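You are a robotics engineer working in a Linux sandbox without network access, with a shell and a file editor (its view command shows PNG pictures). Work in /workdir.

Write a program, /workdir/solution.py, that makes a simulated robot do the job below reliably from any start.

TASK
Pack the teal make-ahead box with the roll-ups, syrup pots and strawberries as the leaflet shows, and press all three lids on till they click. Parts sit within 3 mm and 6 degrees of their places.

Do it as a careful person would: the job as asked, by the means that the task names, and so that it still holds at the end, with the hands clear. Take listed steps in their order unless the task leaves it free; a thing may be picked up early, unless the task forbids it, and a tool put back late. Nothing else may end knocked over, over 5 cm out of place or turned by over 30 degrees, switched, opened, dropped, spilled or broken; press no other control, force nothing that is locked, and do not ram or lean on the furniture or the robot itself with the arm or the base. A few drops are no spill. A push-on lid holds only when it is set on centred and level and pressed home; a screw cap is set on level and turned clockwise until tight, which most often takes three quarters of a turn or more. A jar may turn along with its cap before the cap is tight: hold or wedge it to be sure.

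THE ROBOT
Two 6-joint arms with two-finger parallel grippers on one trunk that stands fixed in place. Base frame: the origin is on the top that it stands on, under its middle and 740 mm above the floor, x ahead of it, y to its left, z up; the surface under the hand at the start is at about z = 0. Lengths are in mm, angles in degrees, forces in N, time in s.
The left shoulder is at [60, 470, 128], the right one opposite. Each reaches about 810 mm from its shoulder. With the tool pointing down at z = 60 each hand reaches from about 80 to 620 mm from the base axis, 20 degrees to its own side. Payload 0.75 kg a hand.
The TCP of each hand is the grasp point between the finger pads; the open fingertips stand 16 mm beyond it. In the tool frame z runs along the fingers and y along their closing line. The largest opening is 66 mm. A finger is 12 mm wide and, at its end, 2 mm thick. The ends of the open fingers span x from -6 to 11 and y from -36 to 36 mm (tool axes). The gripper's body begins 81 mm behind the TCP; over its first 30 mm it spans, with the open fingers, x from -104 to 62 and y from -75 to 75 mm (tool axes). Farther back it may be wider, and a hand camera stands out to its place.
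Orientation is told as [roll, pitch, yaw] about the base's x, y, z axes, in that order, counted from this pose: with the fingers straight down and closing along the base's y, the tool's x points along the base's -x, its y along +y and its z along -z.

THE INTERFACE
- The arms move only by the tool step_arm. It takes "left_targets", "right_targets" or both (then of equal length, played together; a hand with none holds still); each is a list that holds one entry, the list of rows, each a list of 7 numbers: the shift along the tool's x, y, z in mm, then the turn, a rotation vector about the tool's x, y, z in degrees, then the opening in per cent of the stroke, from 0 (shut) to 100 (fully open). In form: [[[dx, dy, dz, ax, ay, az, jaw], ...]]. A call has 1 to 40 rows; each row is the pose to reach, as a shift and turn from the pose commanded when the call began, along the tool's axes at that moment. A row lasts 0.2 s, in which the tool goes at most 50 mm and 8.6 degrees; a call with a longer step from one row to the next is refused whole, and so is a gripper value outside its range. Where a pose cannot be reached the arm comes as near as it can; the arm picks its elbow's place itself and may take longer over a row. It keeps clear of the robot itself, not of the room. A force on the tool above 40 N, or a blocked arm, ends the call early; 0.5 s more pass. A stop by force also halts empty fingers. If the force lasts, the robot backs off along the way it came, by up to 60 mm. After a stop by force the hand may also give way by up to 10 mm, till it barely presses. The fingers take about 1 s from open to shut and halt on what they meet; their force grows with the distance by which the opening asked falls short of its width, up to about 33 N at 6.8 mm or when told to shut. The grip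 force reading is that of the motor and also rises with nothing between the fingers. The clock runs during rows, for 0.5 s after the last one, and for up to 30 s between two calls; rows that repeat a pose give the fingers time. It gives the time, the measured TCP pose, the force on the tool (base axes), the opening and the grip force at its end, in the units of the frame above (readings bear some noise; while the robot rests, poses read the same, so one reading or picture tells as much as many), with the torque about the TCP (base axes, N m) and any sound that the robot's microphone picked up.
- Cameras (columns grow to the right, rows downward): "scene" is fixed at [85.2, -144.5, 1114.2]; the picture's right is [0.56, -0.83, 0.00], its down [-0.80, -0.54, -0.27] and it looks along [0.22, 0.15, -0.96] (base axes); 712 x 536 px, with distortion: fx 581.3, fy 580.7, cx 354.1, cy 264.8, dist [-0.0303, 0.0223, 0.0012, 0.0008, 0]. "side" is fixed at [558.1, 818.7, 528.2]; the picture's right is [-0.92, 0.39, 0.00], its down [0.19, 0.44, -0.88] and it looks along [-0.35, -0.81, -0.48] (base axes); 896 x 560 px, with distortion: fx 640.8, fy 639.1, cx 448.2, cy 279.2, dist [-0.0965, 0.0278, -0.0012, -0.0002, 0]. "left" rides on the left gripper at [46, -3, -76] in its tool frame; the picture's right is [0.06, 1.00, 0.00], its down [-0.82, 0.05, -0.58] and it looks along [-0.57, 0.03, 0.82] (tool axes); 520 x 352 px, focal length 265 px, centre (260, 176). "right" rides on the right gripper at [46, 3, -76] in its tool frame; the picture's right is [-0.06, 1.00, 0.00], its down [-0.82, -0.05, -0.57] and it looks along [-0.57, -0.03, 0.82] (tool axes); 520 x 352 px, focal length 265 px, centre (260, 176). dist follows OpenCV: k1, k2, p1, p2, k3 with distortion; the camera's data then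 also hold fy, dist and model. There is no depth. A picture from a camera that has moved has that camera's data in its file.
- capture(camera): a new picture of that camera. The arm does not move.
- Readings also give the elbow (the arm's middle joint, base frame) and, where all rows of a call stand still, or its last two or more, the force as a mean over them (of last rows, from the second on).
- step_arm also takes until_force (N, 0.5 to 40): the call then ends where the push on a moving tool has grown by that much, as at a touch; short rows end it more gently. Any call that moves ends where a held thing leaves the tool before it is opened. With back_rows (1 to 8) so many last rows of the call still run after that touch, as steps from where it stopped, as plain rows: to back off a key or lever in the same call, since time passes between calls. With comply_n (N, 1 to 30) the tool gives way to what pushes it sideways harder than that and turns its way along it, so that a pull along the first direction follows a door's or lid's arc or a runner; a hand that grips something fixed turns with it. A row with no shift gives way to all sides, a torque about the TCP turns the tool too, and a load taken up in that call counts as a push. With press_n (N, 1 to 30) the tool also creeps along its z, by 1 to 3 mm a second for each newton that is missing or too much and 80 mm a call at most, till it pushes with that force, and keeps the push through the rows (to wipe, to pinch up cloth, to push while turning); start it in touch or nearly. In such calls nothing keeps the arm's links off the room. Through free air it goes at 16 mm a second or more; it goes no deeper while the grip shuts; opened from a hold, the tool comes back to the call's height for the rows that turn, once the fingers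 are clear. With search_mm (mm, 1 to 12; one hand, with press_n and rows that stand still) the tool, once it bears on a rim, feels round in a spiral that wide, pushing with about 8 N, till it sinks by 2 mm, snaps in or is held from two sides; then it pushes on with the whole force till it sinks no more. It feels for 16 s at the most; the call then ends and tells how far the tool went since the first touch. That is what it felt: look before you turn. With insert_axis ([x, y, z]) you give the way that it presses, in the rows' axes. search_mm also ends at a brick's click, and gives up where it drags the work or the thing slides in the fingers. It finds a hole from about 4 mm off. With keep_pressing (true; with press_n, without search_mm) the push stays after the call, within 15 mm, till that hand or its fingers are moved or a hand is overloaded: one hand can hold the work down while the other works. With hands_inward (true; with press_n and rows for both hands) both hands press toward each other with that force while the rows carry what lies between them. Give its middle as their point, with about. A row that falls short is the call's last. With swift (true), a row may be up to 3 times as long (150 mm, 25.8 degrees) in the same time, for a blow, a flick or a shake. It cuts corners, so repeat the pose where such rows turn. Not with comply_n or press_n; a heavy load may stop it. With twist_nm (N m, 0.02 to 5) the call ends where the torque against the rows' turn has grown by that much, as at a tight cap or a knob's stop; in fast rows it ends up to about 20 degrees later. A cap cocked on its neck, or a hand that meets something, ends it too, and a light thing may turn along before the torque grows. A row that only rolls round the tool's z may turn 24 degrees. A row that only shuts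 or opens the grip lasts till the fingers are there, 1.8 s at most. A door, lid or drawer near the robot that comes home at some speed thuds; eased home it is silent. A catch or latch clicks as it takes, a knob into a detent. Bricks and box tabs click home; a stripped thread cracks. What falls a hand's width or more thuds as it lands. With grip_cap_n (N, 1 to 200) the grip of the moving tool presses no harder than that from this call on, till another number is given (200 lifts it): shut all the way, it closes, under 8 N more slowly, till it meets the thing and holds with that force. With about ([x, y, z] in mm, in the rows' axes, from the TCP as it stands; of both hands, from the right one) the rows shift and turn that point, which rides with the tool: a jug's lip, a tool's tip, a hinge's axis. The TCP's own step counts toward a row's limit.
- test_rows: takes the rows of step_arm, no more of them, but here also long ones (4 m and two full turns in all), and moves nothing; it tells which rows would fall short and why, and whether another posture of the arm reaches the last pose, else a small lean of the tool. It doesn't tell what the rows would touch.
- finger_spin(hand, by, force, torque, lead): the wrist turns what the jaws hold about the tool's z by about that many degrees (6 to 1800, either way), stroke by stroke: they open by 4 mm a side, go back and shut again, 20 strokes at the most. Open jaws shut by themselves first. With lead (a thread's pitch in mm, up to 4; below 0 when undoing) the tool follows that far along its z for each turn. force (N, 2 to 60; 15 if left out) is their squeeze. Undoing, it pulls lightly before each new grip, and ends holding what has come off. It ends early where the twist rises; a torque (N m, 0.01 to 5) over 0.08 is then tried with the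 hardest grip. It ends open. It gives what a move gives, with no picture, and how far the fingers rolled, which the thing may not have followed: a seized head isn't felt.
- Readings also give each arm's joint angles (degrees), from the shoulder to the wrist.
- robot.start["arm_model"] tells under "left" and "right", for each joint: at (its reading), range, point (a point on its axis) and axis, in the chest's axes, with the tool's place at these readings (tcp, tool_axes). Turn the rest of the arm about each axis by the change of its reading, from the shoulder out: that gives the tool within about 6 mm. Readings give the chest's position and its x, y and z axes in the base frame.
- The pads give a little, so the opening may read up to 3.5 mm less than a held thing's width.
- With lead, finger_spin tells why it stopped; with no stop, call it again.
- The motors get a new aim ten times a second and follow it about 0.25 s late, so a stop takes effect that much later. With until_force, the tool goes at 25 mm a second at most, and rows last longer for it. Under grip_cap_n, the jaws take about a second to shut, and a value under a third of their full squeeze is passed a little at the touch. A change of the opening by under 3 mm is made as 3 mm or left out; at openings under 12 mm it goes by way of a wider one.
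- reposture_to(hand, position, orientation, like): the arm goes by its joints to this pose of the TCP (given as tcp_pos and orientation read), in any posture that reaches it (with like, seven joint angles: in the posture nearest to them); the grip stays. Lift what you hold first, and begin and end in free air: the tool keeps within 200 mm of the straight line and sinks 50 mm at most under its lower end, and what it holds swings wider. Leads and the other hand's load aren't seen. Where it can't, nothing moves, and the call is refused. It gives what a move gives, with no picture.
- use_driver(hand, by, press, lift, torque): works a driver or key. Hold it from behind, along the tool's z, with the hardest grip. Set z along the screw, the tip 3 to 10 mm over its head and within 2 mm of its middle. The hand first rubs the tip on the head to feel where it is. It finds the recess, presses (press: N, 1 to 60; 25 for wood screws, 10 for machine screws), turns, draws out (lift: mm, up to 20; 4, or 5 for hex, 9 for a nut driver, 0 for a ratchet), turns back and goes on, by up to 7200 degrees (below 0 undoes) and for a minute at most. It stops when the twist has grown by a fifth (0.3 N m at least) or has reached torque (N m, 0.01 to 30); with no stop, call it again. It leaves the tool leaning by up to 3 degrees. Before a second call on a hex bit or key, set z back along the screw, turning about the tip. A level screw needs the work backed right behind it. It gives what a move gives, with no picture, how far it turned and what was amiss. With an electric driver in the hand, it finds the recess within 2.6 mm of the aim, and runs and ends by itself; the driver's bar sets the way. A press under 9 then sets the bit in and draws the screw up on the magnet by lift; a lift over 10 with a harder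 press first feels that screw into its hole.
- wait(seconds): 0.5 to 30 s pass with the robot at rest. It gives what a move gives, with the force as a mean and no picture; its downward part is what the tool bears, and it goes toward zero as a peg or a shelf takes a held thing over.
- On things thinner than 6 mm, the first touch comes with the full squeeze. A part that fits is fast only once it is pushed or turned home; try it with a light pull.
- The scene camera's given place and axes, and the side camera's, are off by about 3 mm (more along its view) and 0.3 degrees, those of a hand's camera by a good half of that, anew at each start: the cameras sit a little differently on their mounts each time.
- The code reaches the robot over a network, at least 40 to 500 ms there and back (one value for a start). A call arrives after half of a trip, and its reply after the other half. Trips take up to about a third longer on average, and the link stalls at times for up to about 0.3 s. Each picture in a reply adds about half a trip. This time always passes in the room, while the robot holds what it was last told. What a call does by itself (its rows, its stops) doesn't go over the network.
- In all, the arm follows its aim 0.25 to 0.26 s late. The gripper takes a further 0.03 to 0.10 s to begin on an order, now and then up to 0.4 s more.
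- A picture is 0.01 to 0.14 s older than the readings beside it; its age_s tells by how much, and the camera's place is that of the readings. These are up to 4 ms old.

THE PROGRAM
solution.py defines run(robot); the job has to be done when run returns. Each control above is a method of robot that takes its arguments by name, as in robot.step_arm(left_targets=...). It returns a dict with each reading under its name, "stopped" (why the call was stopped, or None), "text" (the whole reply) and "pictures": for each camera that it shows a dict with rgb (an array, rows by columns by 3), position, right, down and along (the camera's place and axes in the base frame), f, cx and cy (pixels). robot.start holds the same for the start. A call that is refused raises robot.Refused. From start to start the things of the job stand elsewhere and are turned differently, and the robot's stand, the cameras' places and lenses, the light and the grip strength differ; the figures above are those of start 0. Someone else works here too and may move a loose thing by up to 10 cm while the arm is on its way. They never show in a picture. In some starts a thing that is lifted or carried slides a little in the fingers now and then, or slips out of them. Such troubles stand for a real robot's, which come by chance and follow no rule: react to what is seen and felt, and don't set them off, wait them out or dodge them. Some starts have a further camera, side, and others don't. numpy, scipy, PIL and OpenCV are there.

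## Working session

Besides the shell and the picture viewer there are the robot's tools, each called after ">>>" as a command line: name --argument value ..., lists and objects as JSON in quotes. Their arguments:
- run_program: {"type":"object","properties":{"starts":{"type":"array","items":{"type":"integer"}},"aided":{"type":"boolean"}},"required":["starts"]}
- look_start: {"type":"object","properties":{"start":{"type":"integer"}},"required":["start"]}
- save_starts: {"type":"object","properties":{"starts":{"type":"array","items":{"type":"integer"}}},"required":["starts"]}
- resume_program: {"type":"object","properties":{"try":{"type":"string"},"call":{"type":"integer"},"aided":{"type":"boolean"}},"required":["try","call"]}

Start 0 reads:
clock: 0.0
left_tcp_pos: [266.6, 233.3, 326.0]
left_orientation: [0.7, 0.5, -0.2]
left_contact_force: [0.1, -0.3, 0.3]
left_torque: [0.0, -0.01, -0.01]
left_opening: 66.0
left_grasp_force: 0.1
left_joint angles: [48.9, -5.2, 0.0, 77.1, 0.0, 109.0, 48.7]
left_elbow: [81.0, 446.1, 432.0]
right_tcp_pos: [352.3, -32.6, 222.1]
right_orientation: [-0.3, 0.2, 0.2]
right_contact_force: [-0.2, -0.4, -0.6]
right_torque: [-0.02, 0.05, -0.01]
right_opening: 66.0
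right_grasp_force: 0.1
right_joint angles: [56.2, 44.9, 0.0, 20.8, 0.1, 114.7, 56.0]
right_elbow: [201.0, -258.9, 297.9]
chest position: [0.1, 0.2, 127.9]
chest axes: [[1.0, 0.0, 0.0], [0.0, 1.0, 0.0], [0.0, 0.0, 1.0]]
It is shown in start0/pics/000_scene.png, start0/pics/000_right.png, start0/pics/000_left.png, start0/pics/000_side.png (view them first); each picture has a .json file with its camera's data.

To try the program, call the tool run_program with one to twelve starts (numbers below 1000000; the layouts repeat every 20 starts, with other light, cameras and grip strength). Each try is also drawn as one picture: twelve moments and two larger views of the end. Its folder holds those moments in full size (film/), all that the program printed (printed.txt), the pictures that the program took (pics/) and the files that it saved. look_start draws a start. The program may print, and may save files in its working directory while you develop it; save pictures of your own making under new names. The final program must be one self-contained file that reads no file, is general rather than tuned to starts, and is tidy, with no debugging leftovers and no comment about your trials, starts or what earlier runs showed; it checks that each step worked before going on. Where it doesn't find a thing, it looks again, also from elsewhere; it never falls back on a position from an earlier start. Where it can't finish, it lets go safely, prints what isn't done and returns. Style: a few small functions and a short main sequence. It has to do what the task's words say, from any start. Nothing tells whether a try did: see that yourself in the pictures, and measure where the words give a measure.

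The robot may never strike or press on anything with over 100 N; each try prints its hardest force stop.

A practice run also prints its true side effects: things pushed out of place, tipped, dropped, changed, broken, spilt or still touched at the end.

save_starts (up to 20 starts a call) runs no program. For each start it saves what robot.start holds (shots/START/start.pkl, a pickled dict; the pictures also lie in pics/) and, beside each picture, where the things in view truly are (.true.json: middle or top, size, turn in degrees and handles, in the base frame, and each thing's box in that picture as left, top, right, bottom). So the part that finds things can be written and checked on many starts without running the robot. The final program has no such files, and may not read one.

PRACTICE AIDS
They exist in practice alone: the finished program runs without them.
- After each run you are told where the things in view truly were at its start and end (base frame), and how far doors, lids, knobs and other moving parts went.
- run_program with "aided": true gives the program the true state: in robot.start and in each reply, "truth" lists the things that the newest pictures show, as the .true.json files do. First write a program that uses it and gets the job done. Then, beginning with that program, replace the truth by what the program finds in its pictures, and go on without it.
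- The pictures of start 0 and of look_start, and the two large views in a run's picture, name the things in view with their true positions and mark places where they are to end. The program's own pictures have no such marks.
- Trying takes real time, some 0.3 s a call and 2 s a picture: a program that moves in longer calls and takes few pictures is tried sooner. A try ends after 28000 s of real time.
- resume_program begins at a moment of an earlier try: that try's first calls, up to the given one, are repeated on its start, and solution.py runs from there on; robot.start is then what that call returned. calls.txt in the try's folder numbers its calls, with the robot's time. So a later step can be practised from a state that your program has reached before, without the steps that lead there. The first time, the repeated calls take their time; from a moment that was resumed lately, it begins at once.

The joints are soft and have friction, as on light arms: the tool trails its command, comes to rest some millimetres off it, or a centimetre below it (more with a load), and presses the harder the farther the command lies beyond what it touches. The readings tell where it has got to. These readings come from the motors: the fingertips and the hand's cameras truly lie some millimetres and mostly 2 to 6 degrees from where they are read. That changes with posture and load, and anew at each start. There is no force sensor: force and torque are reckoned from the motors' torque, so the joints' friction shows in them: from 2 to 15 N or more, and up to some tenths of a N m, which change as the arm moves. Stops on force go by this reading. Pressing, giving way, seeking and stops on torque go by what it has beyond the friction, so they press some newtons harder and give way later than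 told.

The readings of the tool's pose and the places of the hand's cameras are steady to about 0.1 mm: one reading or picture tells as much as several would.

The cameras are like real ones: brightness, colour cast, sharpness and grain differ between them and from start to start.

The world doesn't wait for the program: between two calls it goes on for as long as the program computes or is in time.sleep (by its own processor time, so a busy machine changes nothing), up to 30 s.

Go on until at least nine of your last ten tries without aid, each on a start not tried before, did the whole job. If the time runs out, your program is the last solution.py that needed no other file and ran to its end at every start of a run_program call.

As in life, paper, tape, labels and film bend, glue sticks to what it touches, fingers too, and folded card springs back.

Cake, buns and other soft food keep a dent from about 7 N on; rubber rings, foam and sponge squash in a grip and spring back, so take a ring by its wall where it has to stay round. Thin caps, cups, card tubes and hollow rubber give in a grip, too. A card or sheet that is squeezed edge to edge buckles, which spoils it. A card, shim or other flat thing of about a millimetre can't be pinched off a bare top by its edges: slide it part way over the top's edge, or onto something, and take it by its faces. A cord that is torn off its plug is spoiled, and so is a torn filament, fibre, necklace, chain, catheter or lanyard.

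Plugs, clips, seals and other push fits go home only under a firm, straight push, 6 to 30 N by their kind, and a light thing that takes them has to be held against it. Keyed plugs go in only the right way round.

```bash
cd /workdir; ls -laR . | head -50; for f in start0/pics/*.json; do echo $f; cat $f; echo; done; nproc; free -g; python3 -c "import cv2, scipy, numpy, PIL; print(cv2.__version__, scipy.__version__, numpy.__version__, PIL.__version__)"
```

```text
.:
total 16
drwxr-xr-x  4 agent agent 4096 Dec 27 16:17 .
drwxr-xr-x 22 root  root  4096 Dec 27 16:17 ..
drwxr-xr-x  2 agent agent 4096 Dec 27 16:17 pics
drwxr-xr-x  3 agent agent 4096 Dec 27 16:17 start0

./pics:
total 8
drwxr-xr-x 2 agent agent 4096 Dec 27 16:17 .
drwxr-xr-x 4 agent agent 4096 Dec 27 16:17 ..

./start0:
total 12
drwxr-xr-x 3 agent agent 4096 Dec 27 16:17 .
drwxr-xr-x 4 agent agent 4096 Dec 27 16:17 ..
drwxr-xr-x 2 agent agent 4096 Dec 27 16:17 pics

./start0/pics:
total 1800
drwxr-xr-x 2 agent agent   4096 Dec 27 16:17 .
drwxr-xr-x 3 agent agent   4096 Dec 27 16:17 ..
-rw-r--r-- 1 agent agent    194 Jan  1  1970 000_left.json
-rw-r--r-- 1 agent agent 290874 Jan  1  1970 000_left.png
-rw-r--r-- 1 agent agent    197 Jan  1  1970 000_right.json
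-rw-r--r-- 1 agent agent 242141 Jan  1  1970 000_right.png
-rw-r--r-- 1 agent agent    272 Jan  1  1970 000_scene.json
-rw-r--r-- 1 agent agent 557352 Jan  1  1970 000_scene.png
-rw-r--r-- 1 agent agent    273 Jan  1  1970 000_side.json
-rw-r--r-- 1 agent agent 716001 Jan  1  1970 000_side.png
start0/pics/000_left.json
{"position": [220.4, 230.6, 401.7], "right": [-0.0571, 0.9983, 0.0128], "down": [0.8215, 0.0398, 0.5688], "along": [0.5674, 0.043, -0.8224], "f": 264.9, "cx": 260.0, "cy": 176.0, "age_s": 0.077}
start0/pics/000_right.json
{"position": [306.6, -30.0, 297.6], "right": [0.0561, 0.9984, -0.0043], "down": [0.8193, -0.0435, 0.5717], "along": [0.5706, -0.0355, -0.8205], "f": 264.9, "cx": 260.0, "cy": 176.0, "age_s": 0.077}
start0/pics/000_scene.json
{"position": [85.2, -144.5, 1114.2], "right": [0.562, -0.8271, 0.0], "down": [-0.796, -0.5409, -0.2718], "along": [0.2248, 0.1527, -0.9624], "f": 581.3, "cx": 354.1, "cy": 264.8, "fy": 580.7, "dist": [-0.0303, 0.0223, 0.0012, 0.0008, 0], "model": "radial", "age_s": 0.087}
start0/pics/000_side.json
{"position": [558.1, 818.7, 528.2], "right": [-0.9195, 0.3931, 0.0], "down": [0.1868, 0.437, -0.8799], "along": [-0.3459, -0.809, -0.4752], "f": 640.8, "cx": 448.2, "cy": 279.2, "fy": 639.1, "dist": [-0.0965, 0.0278, -0.0012, -0.0002, 0], "model": "radial", "age_s": 0.078}
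2
               total        used        free      shared  buff/cache   available
Mem:               3           0           3           0           0           3
Swap:              0           0           0
4.12.0 1.16.1 2.3.5 12.3.0
```

View /workdir/start0/pics/000_scene.png

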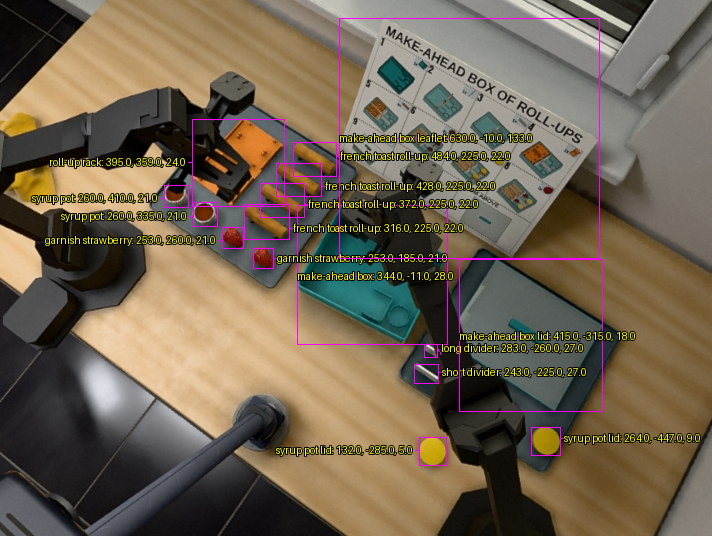

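View /workdir/start0/pics/000_right.png

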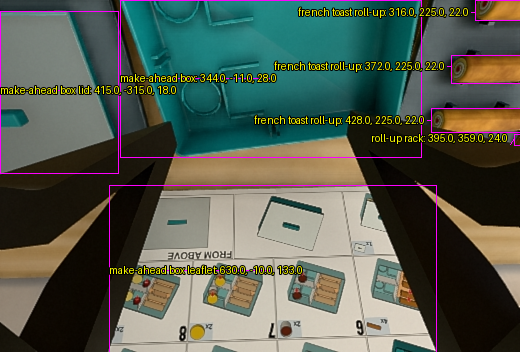

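View /workdir/start0/pics/000_left.png

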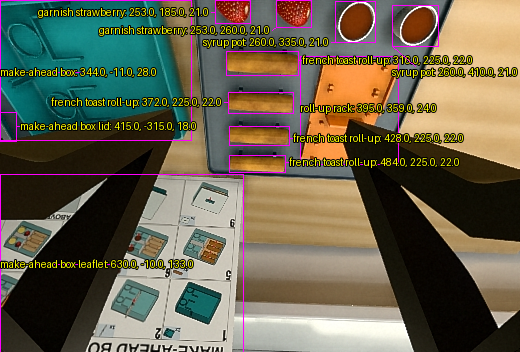

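View /workdir/start0/pics/000_side.png

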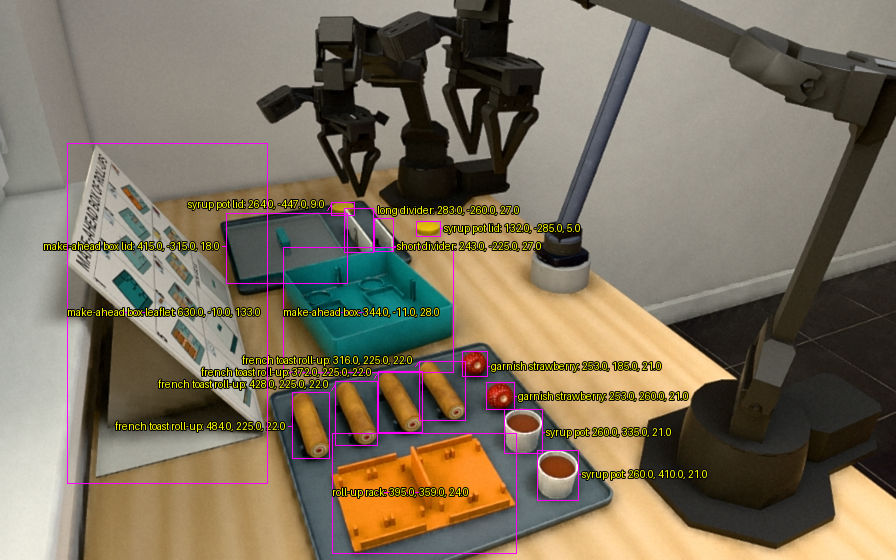

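>>> save_starts --starts '[0,1,2,3,4,5,6,7,8,9,10,11,12,13,14,15,16,17,18,19]'

```text
shots/0: start.pkl, pics/000_scene.true.json, pics/000_right.true.json, pics/000_left.true.json, pics/000_side.true.json
shots/1: start.pkl, pics/000_scene.true.json, pics/000_right.true.json, pics/000_left.true.json, pics/000_side.true.json
shots/2: start.pkl, pics/000_scene.true.json, pics/000_right.true.json, pics/000_left.true.json, pics/000_side.true.json
shots/3: start.pkl, pics/000_scene.true.json, pics/000_right.true.json, pics/000_left.true.json, pics/000_side.true.json
shots/4: start.pkl, pics/000_scene.true.json, pics/000_right.true.json, pics/000_left.true.json, pics/000_side.true.json
shots/5: start.pkl, pics/000_scene.true.json, pics/000_right.true.json, pics/000_left.true.json, pics/000_side.true.json
shots/6: start.pkl, pics/000_scene.true.json, pics/000_right.true.json, pics/000_left.true.json, pics/000_side.true.json
shots/7: start.pkl, pics/000_scene.true.json, pics/000_right.true.json, pics/000_left.true.json, pics/000_side.true.json
shots/8: start.pkl, pics/000_scene.true.json, pics/000_right.true.json, pics/000_left.true.json, pics/000_side.true.json
shots/9: start.pkl, pics/000_scene.true.json, pics/000_right.true.json, pics/000_left.true.json, pics/000_side.true.json
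shots/10: start.pkl, pics/000_scene.true.json, pics/000_right.true.json, pics/000_left.true.json, pics/000_side.true.json
shots/11: start.pkl, pics/000_scene.true.json, pics/000_right.true.json, pics/000_left.true.json, pics/000_side.true.json
shots/12: start.pkl, pics/000_scene.true.json, pics/000_right.true.json, pics/000_left.true.json, pics/000_side.true.json
shots/13: start.pkl, pics/000_scene.true.json, pics/000_right.true.json, pics/000_left.true.json, pics/000_side.true.json
shots/14: start.pkl, pics/000_scene.true.json, pics/000_right.true.json, pics/000_left.true.json, pics/000_side.true.json
shots/15: start.pkl, pics/000_scene.true.json, pics/000_right.true.json, pics/000_left.true.json, pics/000_side.true.json
shots/16: start.pkl, pics/000_scene.true.json, pics/000_right.true.json, pics/000_left.true.json, pics/000_side.true.json
shots/17: start.pkl, pics/000_scene.true.json, pics/000_right.true.json, pics/000_left.true.json, pics/000_side.true.json
shots/18: start.pkl, pics/000_scene.true.json, pics/000_right.true.json, pics/000_left.true.json, pics/000_side.true.json
shots/19: start.pkl, pics/000_scene.true.json, pics/000_right.true.json, pics/000_left.true.json, pics/000_side.true.json
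```

```bash
cd /workdir; ls shots/0 shots/0/pics; cat shots/0/pics/000_scene.true.json; echo; python3 -c "
import pickle
d=pickle.load(open('shots/0/start.pkl','rb'))
for k,v in d.items():
    if k=='pictures':
        for c,p in v.items(): print(c,{a:(b if a!='rgb' else b.shape) for a,b in p.items()})
    else: print(k,':',v)
"
```

```text
shots/0:
pics
start.pkl

shots/0/pics:
000_left.json
000_left.png
000_left.true.json
000_right.json
000_right.png
000_right.true.json
000_scene.json
000_scene.png
000_scene.true.json
000_side.json
000_side.png
000_side.true.json
{"time_s": 0.0, "things": [{"name": "make-ahead box", "centre": [344.0, -11.0, 28.0], "size": [230.0, 186.0, 56.0], "yaw": -83.0, "tilt": 0, "foot_top_z": [0.0, 56.0], "box": [297, 205, 447, 344]}, {"name": "long divider", "centre": [283.0, -260.0, 27.0], "size": [177.0, 12.0, 46.0], "yaw": -90.0, "tilt": 0, "foot_top_z": [4.0, 50.0], "box": [424, 344, 437, 357]}, {"name": "short divider", "centre": [243.0, -225.0, 27.0], "size": [100.0, 4.0, 46.0], "yaw": -90.0, "tilt": 0, "foot_top_z": [4.0, 50.0], "box": [414, 364, 438, 383]}, {"name": "roll-up rack", "centre": [395.0, 359.0, 24.0], "size": [108.0, 172.0, 40.0], "yaw": 87.0, "tilt": 0, "foot_top_z": [4.0, 45.0], "box": [192, 119, 284, 206]}, {"name": "french toast roll-up", "centre": [484.0, 225.0, 22.0], "size": [95.0, 25.0, 26.0], "yaw": -90.0, "tilt": 6, "foot_top_z": [8.0, 36.0], "box": [293, 142, 336, 176]}, {"name": "french toast roll-up", "centre": [428.0, 225.0, 22.0], "size": [95.0, 25.0, 26.0], "yaw": -90.0, "tilt": 6, "foot_top_z": [8.0, 36.0], "box": [276, 163, 321, 196]}, {"name": "french toast roll-up", "centre": [372.0, 225.0, 22.0], "size": [95.0, 25.0, 26.0], "yaw": -90.0, "tilt": 6, "foot_top_z": [8.0, 36.0], "box": [260, 183, 304, 217]},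 {"name": "french toast roll-up", "centre": [316.0, 225.0, 22.0], "size": [95.0, 25.0, 26.0], "yaw": -90.0, "tilt": 6, "foot_top_z": [8.0, 36.0], "box": [244, 204, 289, 239]}, {"name": "syrup pot", "centre": [260.0, 410.0, 21.0], "size": [42.0, 42.0, 33.0], "yaw": -90.0, "tilt": 0, "foot_top_z": [4.0, 37.0], "box": [164, 185, 188, 207]}, {"name": "garnish strawberry", "centre": [253.0, 260.0, 21.0], "size": [43.0, 33.0, 32.0], "yaw": -90.0, "tilt": 0, "foot_top_z": [5.0, 37.0], "box": [222, 227, 243, 248]}, {"name": "syrup pot", "centre": [260.0, 335.0, 21.0], "size": [42.0, 42.0, 33.0], "yaw": -90.0, "tilt": 0, "foot_top_z": [5.0, 38.0], "box": [193, 202, 217, 226]}, {"name": "garnish strawberry", "centre": [253.0, 185.0, 21.0], "size": [43.0, 33.0, 32.0], "yaw": -90.0, "tilt": 0, "foot_top_z": [5.0, 37.0], "box": [253, 248, 273, 268]}, {"name": "syrup pot lid", "centre": [132.0, -285.0, 5.0], "size": [48.0, 48.0, 10.0], "yaw": 85.0, "tilt": 0, "foot_top_z": [0.0, 11.0], "box": [419, 437, 446, 465]}, {"name": "syrup pot lid", "centre": [264.0, -447.0, 9.0], "size": [48.0, 48.0, 10.0], "yaw": -79.0, "tilt": 0, "foot_top_z": [4.0, 15.0], "box": [531, 427, 560, 455]}, {"name": "make-ahead box lid", "centre": [415.0, -315.0, 18.0], "size": [237.0, 193.0, 27.0], "yaw": -90.0, "tilt": 0, "foot_top_z": [4.0, 31.0], "box": [459, 259, 602, 411]}, {"name": "make-ahead box leaflet", "centre": [630.0, -10.0, 133.0], "size": [420.0, 193.0, 265.0], "yaw": -90.0, "tilt": 0, "foot_top_z": [0.0, 265.0], "box": [339, 18, 599, 258]}]}
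stopped : None
text : clock: 0.0
left_tcp_pos: [266.6, 233.3, 326.0]
left_orientation: [0.7, 0.5, -0.2]
left_contact_force: [0.1, -0.3, 0.3]
left_torque: [0.0, -0.01, -0.01]
left_opening: 66.0
left_grasp_force: 0.1
left_joint angles: [48.9, -5.2, 0.0, 77.1, 0.0, 109.0, 48.7]
left_elbow: [81.0, 446.1, 432.0]
right_tcp_pos: [352.3, -32.6, 222.1]
right_orientation: [-0.3, 0.2, 0.2]
right_contact_force: [-0.2, -0.4, -0.6]
right_torque: [-0.02, 0.05, -0.01]
right_opening: 66.0
right_grasp_force: 0.1
right_joint angles: [56.2, 44.9, 0.0, 20.8, 0.1, 114.7, 56.0]
right_elbow: [201.0, -258.9, 297.9]
chest position: [0.1, 0.2, 127.9]
chest axes: [[1.0, 0.0, 0.0], [0.0, 1.0, 0.0], [0.0, 0.0, 1.0]]
clock : 0.0
left_tcp_pos : [266.6, 233.3, 326.0]
left_orientation : [0.7, 0.5, -0.2]
left_contact_force : [0.1, -0.3, 0.3]
left_torque : [0.0, -0.01, -0.01]
left_opening : 66.0
left_grasp_force : 0.1
left_joint angles : [48.9, -5.2, 0.0, 77.1, 0.0, 109.0, 48.7]
left_elbow : [81.0, 446.1, 432.0]
right_tcp_pos : [352.3, -32.6, 222.1]
right_orientation : [-0.3, 0.2, 0.2]
right_contact_force : [-0.2, -0.4, -0.6]
right_torque : [-0.02, 0.05, -0.01]
right_opening : 66.0
right_grasp_force : 0.1
right_joint angles : [56.2, 44.9, 0.0, 20.8, 0.1, 114.7, 56.0]
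right_elbow : [201.0, -258.9, 297.9]
chest position : [0.1, 0.2, 127.9]
chest axes : [[1.0, 0.0, 0.0], [0.0, 1.0, 0.0], [0.0, 0.0, 1.0]]
scene {'position': array([  85.2, -144.5, 1114.2]), 'right': array([ 0.562 , -0.8271,  0.    ]), 'down': array([-0.796 , -0.5409, -0.2718]), 'along': array([ 0.2248,  0.1527, -0.9624]), 'f': 581.3, 'cx': 354.1, 'cy': 264.8, 'fy': 580.7, 'dist': array([-0.0303,  0.0223,  0.0012,  0.0008,  0.    ]), 'model': 'radial', 'age_s': 0.087, 'rgb': (536, 712, 3)}
right {'position': array([306.6, -30. , 297.6]), 'right': array([ 0.0561,  0.9984, -0.0043]), 'down': array([ 0.8193, -0.0435,  0.5717]), 'along': array([ 0.5706, -0.0355, -0.8205]), 'f': 264.9, 'cx': 260.0, 'cy': 176.0, 'age_s': 0.077, 'rgb': (352, 520, 3)}
left {'position': array([220.4, 230.6, 401.7]), 'right': array([-0.0571,  0.9983,  0.0128]), 'down': array([0.8215, 0.0398, 0.5688]), 'along': array([ 0.5674,  0.043 , -0.8224]), 'f': 264.9, 'cx': 260.0, 'cy': 176.0, 'age_s': 0.077, 'rgb': (352, 520, 3)}
side {'position': array([558.1, 818.7, 528.2]), 'right': array([-0.9195,  0.3931,  0.    ]), 'down': array([ 0.1868,  0.437 , -0.8799]), 'along': array([-0.3459, -0.809 , -0.4752]), 'f': 640.8, 'cx': 448.2, 'cy': 279.2, 'fy': 639.1, 'dist': array([-0.0965,  0.0278, -0.0012, -0.0002,  0.    ]), 'model': 'radial', 'age_s': 0.078, 'rgb': (560, 896, 3)}
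arm_model : {'left': {'at': [48.93, -5.24, 0.0, 77.09, -0.05, 109.0, 48.7], 'range': [[-175.0, 175.0], [-104.0, 70.0], [0.0, 0.0], [2.0, 178.0], [-175.0, 175.0], [-105.0, 126.0], [-175.0, 175.0]], 'point': [[60.0, 470.0, -48.0], [60.0, 470.0, 0.0], [60.0, 470.0, 0.0], [81.0, 445.9, 304.2], [205.8, 302.7, 366.5], [268.2, 231.0, 397.7], [267.3, 232.2, 292.9]], 'axis': [[0.0, 0.0, -1.0], [0.754, 0.6569, 0.0], [0.0, 0.0, 0.0], [0.754, 0.6569, 0.0], [-0.6242, 0.7164, -0.3115], [0.7538, 0.6571, 0.0008], [0.0091, -0.0116, 0.9999]], 'slides': [False, False, False, False, False, False, False], 'tcp': [266.5, 233.3, 198.0], 'tool_axes': [[-1.0, 0.003, 0.0083], [0.0031, 0.9999, 0.0116], [-0.0083, 0.0116, -0.9999]]}, 'right': {'at': [56.22, 44.94, 0.0, 20.75, 0.08, 114.7, 56.02], 'range': [[-175.0, 175.0], [-104.0, 70.0], [0.0, 0.0], [2.0, 178.0], [-175.0, 175.0], [-105.0, 126.0], [-175.0, 175.0]], 'point': [[60.0, -470.0, -48.0], [60.0, -470.0, 0.0], [60.0, -470.0, 0.0], [201.3, -258.8, 170.3], [302.6, -107.4, 252.7], [353.3, -31.6, 293.9], [352.8, -32.1, 189.1]], 'axis': [[0.0, 0.0, 1.0], [-0.8311, 0.5561, 0.0], [0.0, 0.0, 0.0], [-0.8311, 0.5561, 0.0], [0.5067, 0.7574, 0.4117], [-0.8314, 0.5556, 0.0012], [-0.0048, -0.005, -1.0]], 'slides': [False, False, False, False, False, False, False], 'tcp': [352.4, -32.6, 94.1], 'tool_axes': [[-1.0, -0.0031, 0.004], [-0.0031, 1.0, -0.0049], [-0.004, -0.005, -1.0]]}}
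```

```bash
cd /workdir; mkdir -p w; python3 -c "
import pickle,json,glob,cv2,numpy as np
ims=[]
for s in range(20):
    d=pickle.load(open(f'shots/{s}/start.pkl','rb'))
    print('---',s,list(d['pictures']),d['left_tcp_pos'],d['right_tcp_pos'], d['pictures']['scene']['position'],d['pictures']['scene']['rgb'].shape,d['pictures']['scene']['f'],d['pictures']['left']['rgb'].shape,d['pictures']['left']['f'], d['arm_model']['left']['point'][0], d['arm_model']['right']['point'][0])
    T={}
    for f in glob.glob(f'shots/{s}/pics/*.true.json'):
        for t in json.load(open(f))['things']:
            T[(t['name'],tuple(t['centre']))]=t
    for k in sorted(T): print('   ',k[0],T[k]['centre'],T[k]['yaw'],T[k]['size'],T[k]['tilt'])
    im=d['pictures']['scene']['rgb'][:,:,::-1]
    ims.append(cv2.resize(im,(712,536)))
for i in range(5):
    cv2.imwrite(f'w/scenes{i}.png',np.vstack([np.hstack(ims[4*i:4*i+2]),np.hstack(ims[4*i+2:4*i+4])]))
" > w/layouts.txt; head -150 w/layouts.txt; grep -- '---' w/layouts.txt
```

```text
--- 0 ['scene', 'right', 'left', 'side'] [266.6, 233.3, 326.0] [352.3, -32.6, 222.1] [  85.2 -144.5 1114.2] (536, 712, 3) 581.3 (352, 520, 3) 264.9 [60.0, 470.0, -48.0] [60.0, -470.0, -48.0]
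    french toast roll-up [316.0, 225.0, 22.0] -90.0 [95.0, 25.0, 26.0] 6
    french toast roll-up [372.0, 225.0, 22.0] -90.0 [95.0, 25.0, 26.0] 6
    french toast roll-up [428.0, 225.0, 22.0] -90.0 [95.0, 25.0, 26.0] 6
    french toast roll-up [484.0, 225.0, 22.0] -90.0 [95.0, 25.0, 26.0] 6
    garnish strawberry [253.0, 185.0, 21.0] -90.0 [43.0, 33.0, 32.0] 0
    garnish strawberry [253.0, 260.0, 21.0] -90.0 [43.0, 33.0, 32.0] 0
    long divider [283.0, -260.0, 27.0] -90.0 [177.0, 12.0, 46.0] 0
    make-ahead box [344.0, -11.0, 28.0] -83.0 [230.0, 186.0, 56.0] 0
    make-ahead box leaflet [630.0, -10.0, 133.0] -90.0 [420.0, 193.0, 265.0] 0
    make-ahead box lid [415.0, -315.0, 18.0] -90.0 [237.0, 193.0, 27.0] 0
    roll-up rack [395.0, 359.0, 24.0] 87.0 [108.0, 172.0, 40.0] 0
    short divider [243.0, -225.0, 27.0] -90.0 [100.0, 4.0, 46.0] 0
    syrup pot [260.0, 335.0, 21.0] -90.0 [42.0, 42.0, 33.0] 0
    syrup pot [260.0, 410.0, 21.0] -90.0 [42.0, 42.0, 33.0] 0
    syrup pot lid [132.0, -285.0, 5.0] 85.0 [48.0, 48.0, 10.0] 0
    syrup pot lid [264.0, -447.0, 9.0] -79.0 [48.0, 48.0, 10.0] 0
--- 1 ['scene', 'right', 'left', 'side'] [331.1, 254.9, 276.8] [344.6, -75.3, 219.6] [  -4.4   94.4 1104.3] (536, 712, 3) 628.8 (352, 520, 3) 264.9 [60.0, 470.0, -48.0] [60.0, -470.0, -48.0]
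    french toast roll-up [316.0, 225.0, 22.0] -90.0 [95.0, 25.0, 26.0] 6
    french toast roll-up [372.0, 225.0, 22.0] -90.0 [95.0, 25.0, 26.0] 6
    french toast roll-up [428.0, 225.0, 22.0] -90.0 [95.0, 25.0, 26.0] 6
    french toast roll-up [484.0, 225.0, 22.0] -90.0 [95.0, 25.0, 26.0] 6
    garnish strawberry [253.0, 185.0, 21.0] -90.0 [43.0, 33.0, 32.0] 0
    garnish strawberry [253.0, 260.0, 21.0] -90.0 [43.0, 33.0, 32.0] 0
    long divider [130.0, -268.0, 23.0] -130.0 [177.0, 12.0, 46.0] 0
    make-ahead box [362.0, -19.0, 28.0] -93.0 [230.0, 186.0, 56.0] 0
    make-ahead box lid [415.0, -315.0, 18.0] -90.0 [237.0, 193.0, 27.0] 0
    roll-up rack [410.0, 380.0, 24.0] -90.0 [108.0, 172.0, 40.0] 0
    roll-up tray [365.0, 295.0, 9.0] -90.0 [320.0, 310.0, 17.0] 0
    short divider [243.0, -225.0, 27.0] -90.0 [100.0, 4.0, 46.0] 0
    syrup pot [240.0, 425.0, 21.0] 82.0 [42.0, 42.0, 33.0] 0
    syrup pot [260.0, 335.0, 21.0] -90.0 [42.0, 42.0, 33.0] 0
    syrup pot lid [245.0, -345.0, 9.0] -90.0 [48.0, 48.0, 10.0] 0
    syrup pot lid [261.0, -447.0, 9.0] 12.0 [48.0, 48.0, 10.0] 0
--- 2 ['scene', 'right', 'left', 'side'] [266.7, 369.9, 346.8] [395.5, -470.8, 203.4] [  52.1 -133.6 1126.5] (536, 712, 3) 520.9 (352, 520, 3) 264.9 [60.0, 470.0, -48.0] [60.0, -470.0, -48.0]
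    box lid tray [365.0, -215.0, 8.0] -90.0 [320.0, 310.0, 16.0] 0
    french toast roll-up [306.0, 334.0, 22.0] -90.0 [95.0, 25.0, 26.0] 6
    french toast roll-up [362.0, 334.0, 22.0] -90.0 [95.0, 25.0, 26.0] 6
    french toast roll-up [418.0, 334.0, 22.0] -90.0 [95.0, 25.0, 26.0] 6
    french toast roll-up [474.0, 334.0, 22.0] -90.0 [95.0, 25.0, 26.0] 6
    garnish strawberry [244.0, 294.0, 21.0] -90.0 [43.0, 33.0, 32.0] 0
    garnish strawberry [244.0, 369.0, 21.0] -90.0 [43.0, 33.0, 32.0] 0
    long divider [283.0, -160.0, 27.0] -90.0 [177.0, 12.0, 46.0] 0
    make-ahead box [314.0, 85.0, 28.0] -93.0 [230.0, 186.0, 56.0] 0
    make-ahead box lid [411.0, -180.0, 18.0] 89.0 [237.0, 193.0, 27.0] 0
    roll-up rack [400.0, 489.0, 24.0] -90.0 [108.0, 172.0, 40.0] 0
    short divider [243.0, -125.0, 27.0] -90.0 [100.0, 4.0, 46.0] 0
    syrup pot [250.0, 519.0, 21.0] -90.0 [42.0, 42.0, 33.0] 0
    syrup pot [266.0, 442.0, 21.0] -26.0 [42.0, 42.0, 33.0] 0
    syrup pot lid [104.0, -283.0, 5.0] -76.0 [48.0, 48.0, 10.0] 0
    syrup pot lid [255.0, -325.0, 9.0] -90.0 [48.0, 48.0, 10.0] 0
--- 3 ['scene', 'right', 'left', 'side'] [429.8, 332.0, 221.5] [352.2, -32.9, 219.2] [  40.5 -101.9 1128.6] (536, 712, 3) 609.5 (352, 520, 3) 264.9 [60.0, 470.0, -48.0] [60.0, -470.0, -48.0]
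    french toast roll-up [316.0, 225.0, 22.0] -90.0 [95.0, 25.0, 26.0] 6
    french toast roll-up [372.0, 225.0, 22.0] -90.0 [95.0, 25.0, 26.0] 6
    french toast roll-up [428.0, 225.0, 22.0] -90.0 [95.0, 25.0, 26.0] 6
    french toast roll-up [484.0, 225.0, 22.0] -90.0 [95.0, 25.0, 26.0] 6
    garnish strawberry [253.0, 185.0, 21.0] -90.0 [43.0, 33.0, 32.0] 0
    garnish strawberry [253.0, 260.0, 21.0] -90.0 [43.0, 33.0, 32.0] 0
    long divider [283.0, -260.0, 27.0] -90.0 [177.0, 12.0, 46.0] 0
    make-ahead box [363.0, -5.0, 28.0] -92.0 [230.0, 186.0, 56.0] 0
    make-ahead box lid [415.0, -315.0, 18.0] -90.0 [237.0, 193.0, 27.0] 0
    roll-up rack [410.0, 380.0, 24.0] -90.0 [108.0, 172.0, 40.0] 0
    roll-up tray [365.0, 295.0, 9.0] -90.0 [320.0, 310.0, 17.0] 0
    short divider [243.0, -225.0, 27.0] -90.0 [100.0, 4.0, 46.0] 0
    syrup pot [239.0, 432.0, 21.0] -100.0 [42.0, 42.0, 33.0] 0
    syrup pot [260.0, 335.0, 21.0] -90.0 [42.0, 42.0, 33.0] 0
    syrup pot lid [139.0, -303.0, 5.0] 36.0 [48.0, 48.0, 10.0] 0
    syrup pot lid [255.0, -425.0, 9.0] -90.0 [48.0, 48.0, 10.0] 0
--- 4 ['scene', 'right', 'left', 'side'] [405.2, 323.1, 250.7] [287.9, -18.0, 219.5] [ -71.4  132.1 1460.8] (536, 712, 3) 693.8 (352, 520, 3) 264.9 [60.0, 470.0, -48.0] [60.0, -470.0, -48.0]
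    french toast roll-up [316.0, 225.0, 22.0] -90.0 [95.0, 25.0, 26.0] 6
    french toast roll-up [372.0, 225.0, 22.0] -90.0 [95.0, 25.0, 26.0] 6
    french toast roll-up [428.0, 225.0, 22.0] -90.0 [95.0, 25.0, 26.0] 6
    french toast roll-up [484.0, 225.0, 22.0] -90.0 [95.0, 25.0, 26.0] 6
    garnish strawberry [253.0, 185.0, 21.0] -90.0 [43.0, 33.0, 32.0] 0
    garnish strawberry [253.0, 260.0, 21.0] -90.0 [43.0, 33.0, 32.0] 0
    long divider [283.0, -260.0, 27.0] -90.0 [177.0, 12.0, 46.0] 0
    make-ahead box [337.0, -18.0, 28.0] -92.0 [230.0, 186.0, 56.0] 0
    make-ahead box lid [415.0, -315.0, 18.0] -90.0 [237.0, 193.0, 27.0] 0
    roll-up rack [399.0, 349.0, 25.0] -87.0 [108.0, 172.0, 40.0] 0
    roll-up tray [365.0, 295.0, 9.0] -90.0 [320.0, 310.0, 17.0] 0
    short divider [243.0, -225.0, 27.0] -90.0 [100.0, 4.0, 46.0] 0
    syrup pot [260.0, 335.0, 21.0] -90.0 [42.0, 42.0, 33.0] 0
    syrup pot [269.0, 432.0, 21.0] 171.0 [42.0, 42.0, 33.0] 0
    syrup pot lid [109.0, -269.0, 5.0] -92.0 [48.0, 48.0, 10.0] 0
    syrup pot lid [255.0, -425.0, 9.0] -90.0 [48.0, 48.0, 10.0] 0
--- 5 ['scene', 'right', 'left', 'side'] [342.3, 238.3, 222.3] [288.0, -27.6, 258.0] [-119.9  -89.4 1441.7] (536, 712, 3) 693.8 (352, 520, 3) 264.9 [60.0, 470.0, -48.0] [60.0, -470.0, -48.0]
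    french toast roll-up [318.0, 225.0, 22.0] -90.0 [95.0, 25.0, 26.0] 6
    french toast roll-up [374.0, 225.0, 22.0] -90.0 [95.0, 25.0, 26.0] 6
    french toast roll-up [430.0, 225.0, 22.0] -90.0 [95.0, 25.0, 26.0] 6
    french toast roll-up [485.0, 254.0, 22.0] 108.0 [95.0, 25.0, 26.0] 1
    garnish strawberry [253.0, 185.0, 21.0] -90.0 [43.0, 33.0, 32.0] 0
    garnish strawberry [253.0, 260.0, 21.0] -90.0 [43.0, 33.0, 32.0] 0
    long divider [283.0, -260.0, 27.0] -90.0 [177.0, 12.0, 46.0] 0
    make-ahead box [294.0, -12.0, 28.0] -5.0 [230.0, 186.0, 56.0] 0
    make-ahead box lid [415.0, -315.0, 18.0] -90.0 [237.0, 193.0, 27.0] 0
    roll-up rack [410.0, 380.0, 24.0] -90.0 [108.0, 172.0, 40.0] 0
    roll-up tray [365.0, 295.0, 9.0] -90.0 [320.0, 310.0, 17.0] 0
    short divider [243.0, -225.0, 27.0] -90.0 [100.0, 4.0, 46.0] 0
    syrup pot [260.0, 335.0, 21.0] -90.0 [42.0, 42.0, 33.0] 0
    syrup pot [260.0, 410.0, 21.0] -90.0 [42.0, 42.0, 33.0] 0
    syrup pot lid [112.0, -308.0, 5.0] -100.0 [48.0, 48.0, 10.0] 0
    syrup pot lid [255.0, -425.0, 9.0] -90.0 [48.0, 48.0, 10.0] 0
--- 6 ['scene', 'right', 'left', 'side'] [412.9, 304.7, 221.1] [347.1, -63.9, 219.3] [ 470.6  -27.4 1482.9] (536, 712, 3) 693.8 (352, 520, 3) 264.9 [60.0, 470.0, -48.0] [60.0, -470.0, -48.0]
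    french toast roll-up [307.0, 225.0, 22.0] -87.0 [95.0, 25.0, 26.0] 6
    french toast roll-up [363.0, 229.0, 22.0] -86.0 [95.0, 25.0, 26.0] 6
    french toast roll-up [419.0, 232.0, 22.0] -87.0 [95.0, 25.0, 26.0] 6
    french toast roll-up [475.0, 236.0, 22.0] -86.0 [95.0, 25.0, 26.0] 6
    garnish strawberry [242.0, 256.0, 21.0] -86.0 [43.0, 33.0, 32.0] 0
    garnish strawberry [247.0, 181.0, 21.0] -86.0 [43.0, 33.0, 32.0] 0
    long divider [112.0, -264.0, 23.0] -69.0 [177.0, 12.0, 46.0] 0
    make-ahead box [367.0, -14.0, 28.0] -90.0 [230.0, 186.0, 56.0] 0
    make-ahead box lid [415.0, -315.0, 18.0] -90.0 [237.0, 193.0, 27.0] 0
    roll-up rack [392.0, 386.0, 24.0] -86.0 [108.0, 172.0, 40.0] 0
    roll-up tray [352.0, 298.0, 9.0] -86.0 [320.0, 310.0, 17.0] 0
    short divider [243.0, -225.0, 27.0] -90.0 [100.0, 4.0, 46.0] 0
    syrup pot [240.0, 406.0, 21.0] -86.0 [42.0, 42.0, 33.0] 0
    syrup pot [264.0, 330.0, 21.0] -148.0 [42.0, 42.0, 33.0] 0
    syrup pot lid [245.0, -345.0, 9.0] -90.0 [48.0, 48.0, 10.0] 0
    syrup pot lid [272.0, -441.0, 9.0] -143.0 [48.0, 48.0, 10.0] 0
--- 7 ['scene', 'right', 'left', 'side'] [349.1, 474.4, 251.1] [395.7, -469.6, 203.2] [  25.4   67.3 1140.5] (536, 712, 3) 531.5 (352, 520, 3) 264.9 [60.0, 470.0, -48.0] [60.0, -470.0, -48.0]
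    french toast roll-up [309.0, 325.0, 22.0] -89.0 [95.0, 25.0, 26.0] 6
    french toast roll-up [365.0, 326.0, 22.0] -89.0 [95.0, 25.0, 26.0] 6
    french toast roll-up [420.0, 327.0, 22.0] -89.0 [95.0, 25.0, 26.0] 6
    french toast roll-up [476.0, 328.0, 22.0] -89.0 [95.0, 25.0, 26.0] 6
    garnish strawberry [245.0, 359.0, 21.0] -89.0 [43.0, 33.0, 32.0] 0
    garnish strawberry [246.0, 284.0, 21.0] -89.0 [43.0, 33.0, 32.0] 0
    long divider [283.0, -160.0, 27.0] -90.0 [177.0, 12.0, 46.0] 0
    make-ahead box [305.0, 90.0, 28.0] -14.0 [230.0, 186.0, 56.0] 0
    make-ahead box lid [415.0, -215.0, 18.0] -90.0 [237.0, 193.0, 27.0] 0
    roll-up rack [400.0, 482.0, 24.0] -89.0 [108.0, 172.0, 40.0] 0
    roll-up tray [357.0, 396.0, 9.0] -89.0 [320.0, 310.0, 17.0] 0
    short divider [243.0, -125.0, 27.0] -90.0 [100.0, 4.0, 46.0] 0
    syrup pot [258.0, 528.0, 21.0] 100.0 [42.0, 42.0, 33.0] 0
    syrup pot [265.0, 439.0, 21.0] 130.0 [42.0, 42.0, 33.0] 0
    syrup pot lid [113.0, -170.0, 5.0] -68.0 [48.0, 48.0, 10.0] 0
    syrup pot lid [276.0, -324.0, 9.0] 73.0 [48.0, 48.0, 10.0] 0
--- 8 ['scene', 'right', 'left', 'side'] [308.0, 283.4, 297.6] [287.6, -23.2, 220.0] [ 173.1 -298.4 1464.4] (536, 712, 3) 605.1 (352, 520, 3) 264.9 [60.0, 470.0, -48.0] [60.0, -470.0, -48.0]
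    french toast roll-up [316.0, 225.0, 22.0] -90.0 [95.0, 25.0, 26.0] 6
    french toast roll-up [372.0, 225.0, 22.0] -90.0 [95.0, 25.0, 26.0] 6
    french toast roll-up [428.0, 225.0, 22.0] -90.0 [95.0, 25.0, 26.0] 6
    french toast roll-up [484.0, 225.0, 22.0] -90.0 [95.0, 25.0, 26.0] 6
    garnish strawberry [253.0, 185.0, 21.0] -90.0 [43.0, 33.0, 32.0] 0
    garnish strawberry [253.0, 260.0, 21.0] -90.0 [43.0, 33.0, 32.0] 0
    long divider [283.0, -260.0, 27.0] -90.0 [177.0, 12.0, 46.0] 0
    make-ahead box [363.0, -12.0, 28.0] -23.0 [230.0, 186.0, 56.0] 0
    make-ahead box lid [415.0, -315.0, 18.0] -90.0 [237.0, 193.0, 27.0] 0
    roll-up rack [410.0, 380.0, 24.0] -90.0 [108.0, 172.0, 40.0] 0
    roll-up tray [365.0, 295.0, 9.0] -90.0 [320.0, 310.0, 17.0] 0
    short divider [243.0, -225.0, 27.0] -90.0 [100.0, 4.0, 46.0] 0
    syrup pot [260.0, 335.0, 21.0] -90.0 [42.0, 42.0, 33.0] 0
--- 0 ['scene', 'right', 'left', 'side'] [266.6, 233.3, 326.0] [352.3, -32.6, 222.1] [  85.2 -144.5 1114.2] (536, 712, 3) 581.3 (352, 520, 3) 264.9 [60.0, 470.0, -48.0] [60.0, -470.0, -48.0]
--- 1 ['scene', 'right', 'left', 'side'] [331.1, 254.9, 276.8] [344.6, -75.3, 219.6] [  -4.4   94.4 1104.3] (536, 712, 3) 628.8 (352, 520, 3) 264.9 [60.0, 470.0, -48.0] [60.0, -470.0, -48.0]
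--- 2 ['scene', 'right', 'left', 'side'] [266.7, 369.9, 346.8] [395.5, -470.8, 203.4] [  52.1 -133.6 1126.5] (536, 712, 3) 520.9 (352, 520, 3) 264.9 [60.0, 470.0, -48.0] [60.0, -470.0, -48.0]
--- 3 ['scene', 'right', 'left', 'side'] [429.8, 332.0, 221.5] [352.2, -32.9, 219.2] [  40.5 -101.9 1128.6] (536, 712, 3) 609.5 (352, 520, 3) 264.9 [60.0, 470.0, -48.0] [60.0, -470.0, -48.0]
--- 4 ['scene', 'right', 'left', 'side'] [405.2, 323.1, 250.7] [287.9, -18.0, 219.5] [ -71.4  132.1 1460.8] (536, 712, 3) 693.8 (352, 520, 3) 264.9 [60.0, 470.0, -48.0] [60.0, -470.0, -48.0]
--- 5 ['scene', 'right', 'left', 'side'] [342.3, 238.3, 222.3] [288.0, -27.6, 258.0] [-119.9  -89.4 1441.7] (536, 712, 3) 693.8 (352, 520, 3) 264.9 [60.0, 470.0, -48.0] [60.0, -470.0, -48.0]
--- 6 ['scene', 'right', 'left', 'side'] [412.9, 304.7, 221.1] [347.1, -63.9, 219.3] [ 470.6  -27.4 1482.9] (536, 712, 3) 693.8 (352, 520, 3) 264.9 [60.0, 470.0, -48.0] [60.0, -470.0, -48.0]
--- 7 ['scene', 'right', 'left', 'side'] [349.1, 474.4, 251.1] [395.7, -469.6, 203.2] [  25.4   67.3 1140.5] (536, 712, 3) 531.5 (352, 520, 3) 264.9 [60.0, 470.0, -48.0] [60.0, -470.0, -48.0]
--- 8 ['scene', 'right', 'left', 'side'] [308.0, 283.4, 297.6] [287.6, -23.2, 220.0] [ 173.1 -298.4 1464.4] (536, 712, 3) 605.1 (352, 520, 3) 264.9 [60.0, 470.0, -48.0] [60.0, -470.0, -48.0]
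--- 9 ['scene', 'right', 'left', 'side'] [326.3, 378.2, 296.1] [395.6, -469.8, 203.3] [ 313.5  -37.6 1155.7] (536, 712, 3) 451.0 (352, 520, 3) 264.9 [60.0, 470.0, -48.0] [60.0, -470.0, -48.0]
--- 10 ['scene', 'right', 'left', 'side'] [310.7, 422.7, 279.0] [288.6, -8.4, 219.4] [  86.   340.6 1070.6] (536, 712, 3) 544.5 (352, 520, 3) 264.9 [60.0, 470.0, -48.0] [60.0, -470.0, -48.0]
--- 11 ['scene', 'right', 'left', 'side'] [300.0, 291.8, 279.0] [346.3, -65.4, 219.7] [ 171.1 -210.9 1482.2] (536, 712, 3) 609.3 (352, 520, 3) 264.9 [60.0, 470.0, -48.0] [60.0, -470.0, -48.0]
--- 12 ['scene', 'right', 'left', 'side'] [358.7, 329.8, 244.3] [285.2, -45.5, 250.7] [ 173.5   15.6 1144.9] (536, 712, 3) 618.6 (352, 520, 3) 264.9 [60.0, 470.0, -48.0] [60.0, -470.0, -48.0]
--- 13 ['scene', 'right', 'left', 'side'] [392.8, 323.8, 222.5] [287.9, -23.7, 220.6] [  30.2  -18.6 1113.3] (536, 712, 3) 604.7 (352, 520, 3) 264.9 [60.0, 470.0, -48.0] [60.0, -470.0, -48.0]
--- 14 ['scene', 'right', 'left', 'side'] [294.0, 433.9, 298.5] [395.8, -470.6, 203.4] [ -53.5 -173.5 1083.2] (536, 712, 3) 511.7 (352, 520, 3) 264.9 [60.0, 470.0, -48.0] [60.0, -470.0, -48.0]
--- 15 ['scene', 'right', 'left', 'side'] [324.1, 264.1, 283.1] [348.1, -57.5, 219.6] [ -99.3   51.7 1085.5] (536, 712, 3) 670.7 (352, 520, 3) 264.9 [60.0, 470.0, -48.0] [60.0, -470.0, -48.0]
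--- 16 ['scene', 'right', 'left', 'side'] [306.8, 352.1, 254.5] [289.3, 5.6, 219.2] [   3.5  138.8 1108.4] (536, 712, 3) 627.0 (352, 520, 3) 264.9 [60.0, 470.0, -48.0] [60.0, -470.0, -48.0]
--- 17 ['scene', 'right', 'left', 'side'] [282.9, 213.0, 315.7] [289.0, -12.7, 220.3] [ 724.6  185.9 1404.5] (536, 712, 3) 693.8 (352, 520, 3) 264.9 [60.0, 470.0, -48.0] [60.0, -470.0, -48.0]
--- 18 ['scene', 'right', 'left', 'side'] [324.0, 494.7, 250.1] [395.3, -469.2, 203.4] [ -36.8   33.6 1114.8] (536, 712, 3) 510.8 (352, 520, 3) 264.9 [60.0, 470.0, -48.0] [60.0, -470.0, -48.0]
--- 19 ['scene', 'right', 'left', 'side'] [393.9, 360.9, 276.5] [287.9, -23.0, 220.1] [ -66.8  -71.  1090.9] (536, 712, 3) 612.1 (352, 520, 3) 264.9 [60.0, 470.0, -48.0] [60.0, -470.0, -48.0]
```

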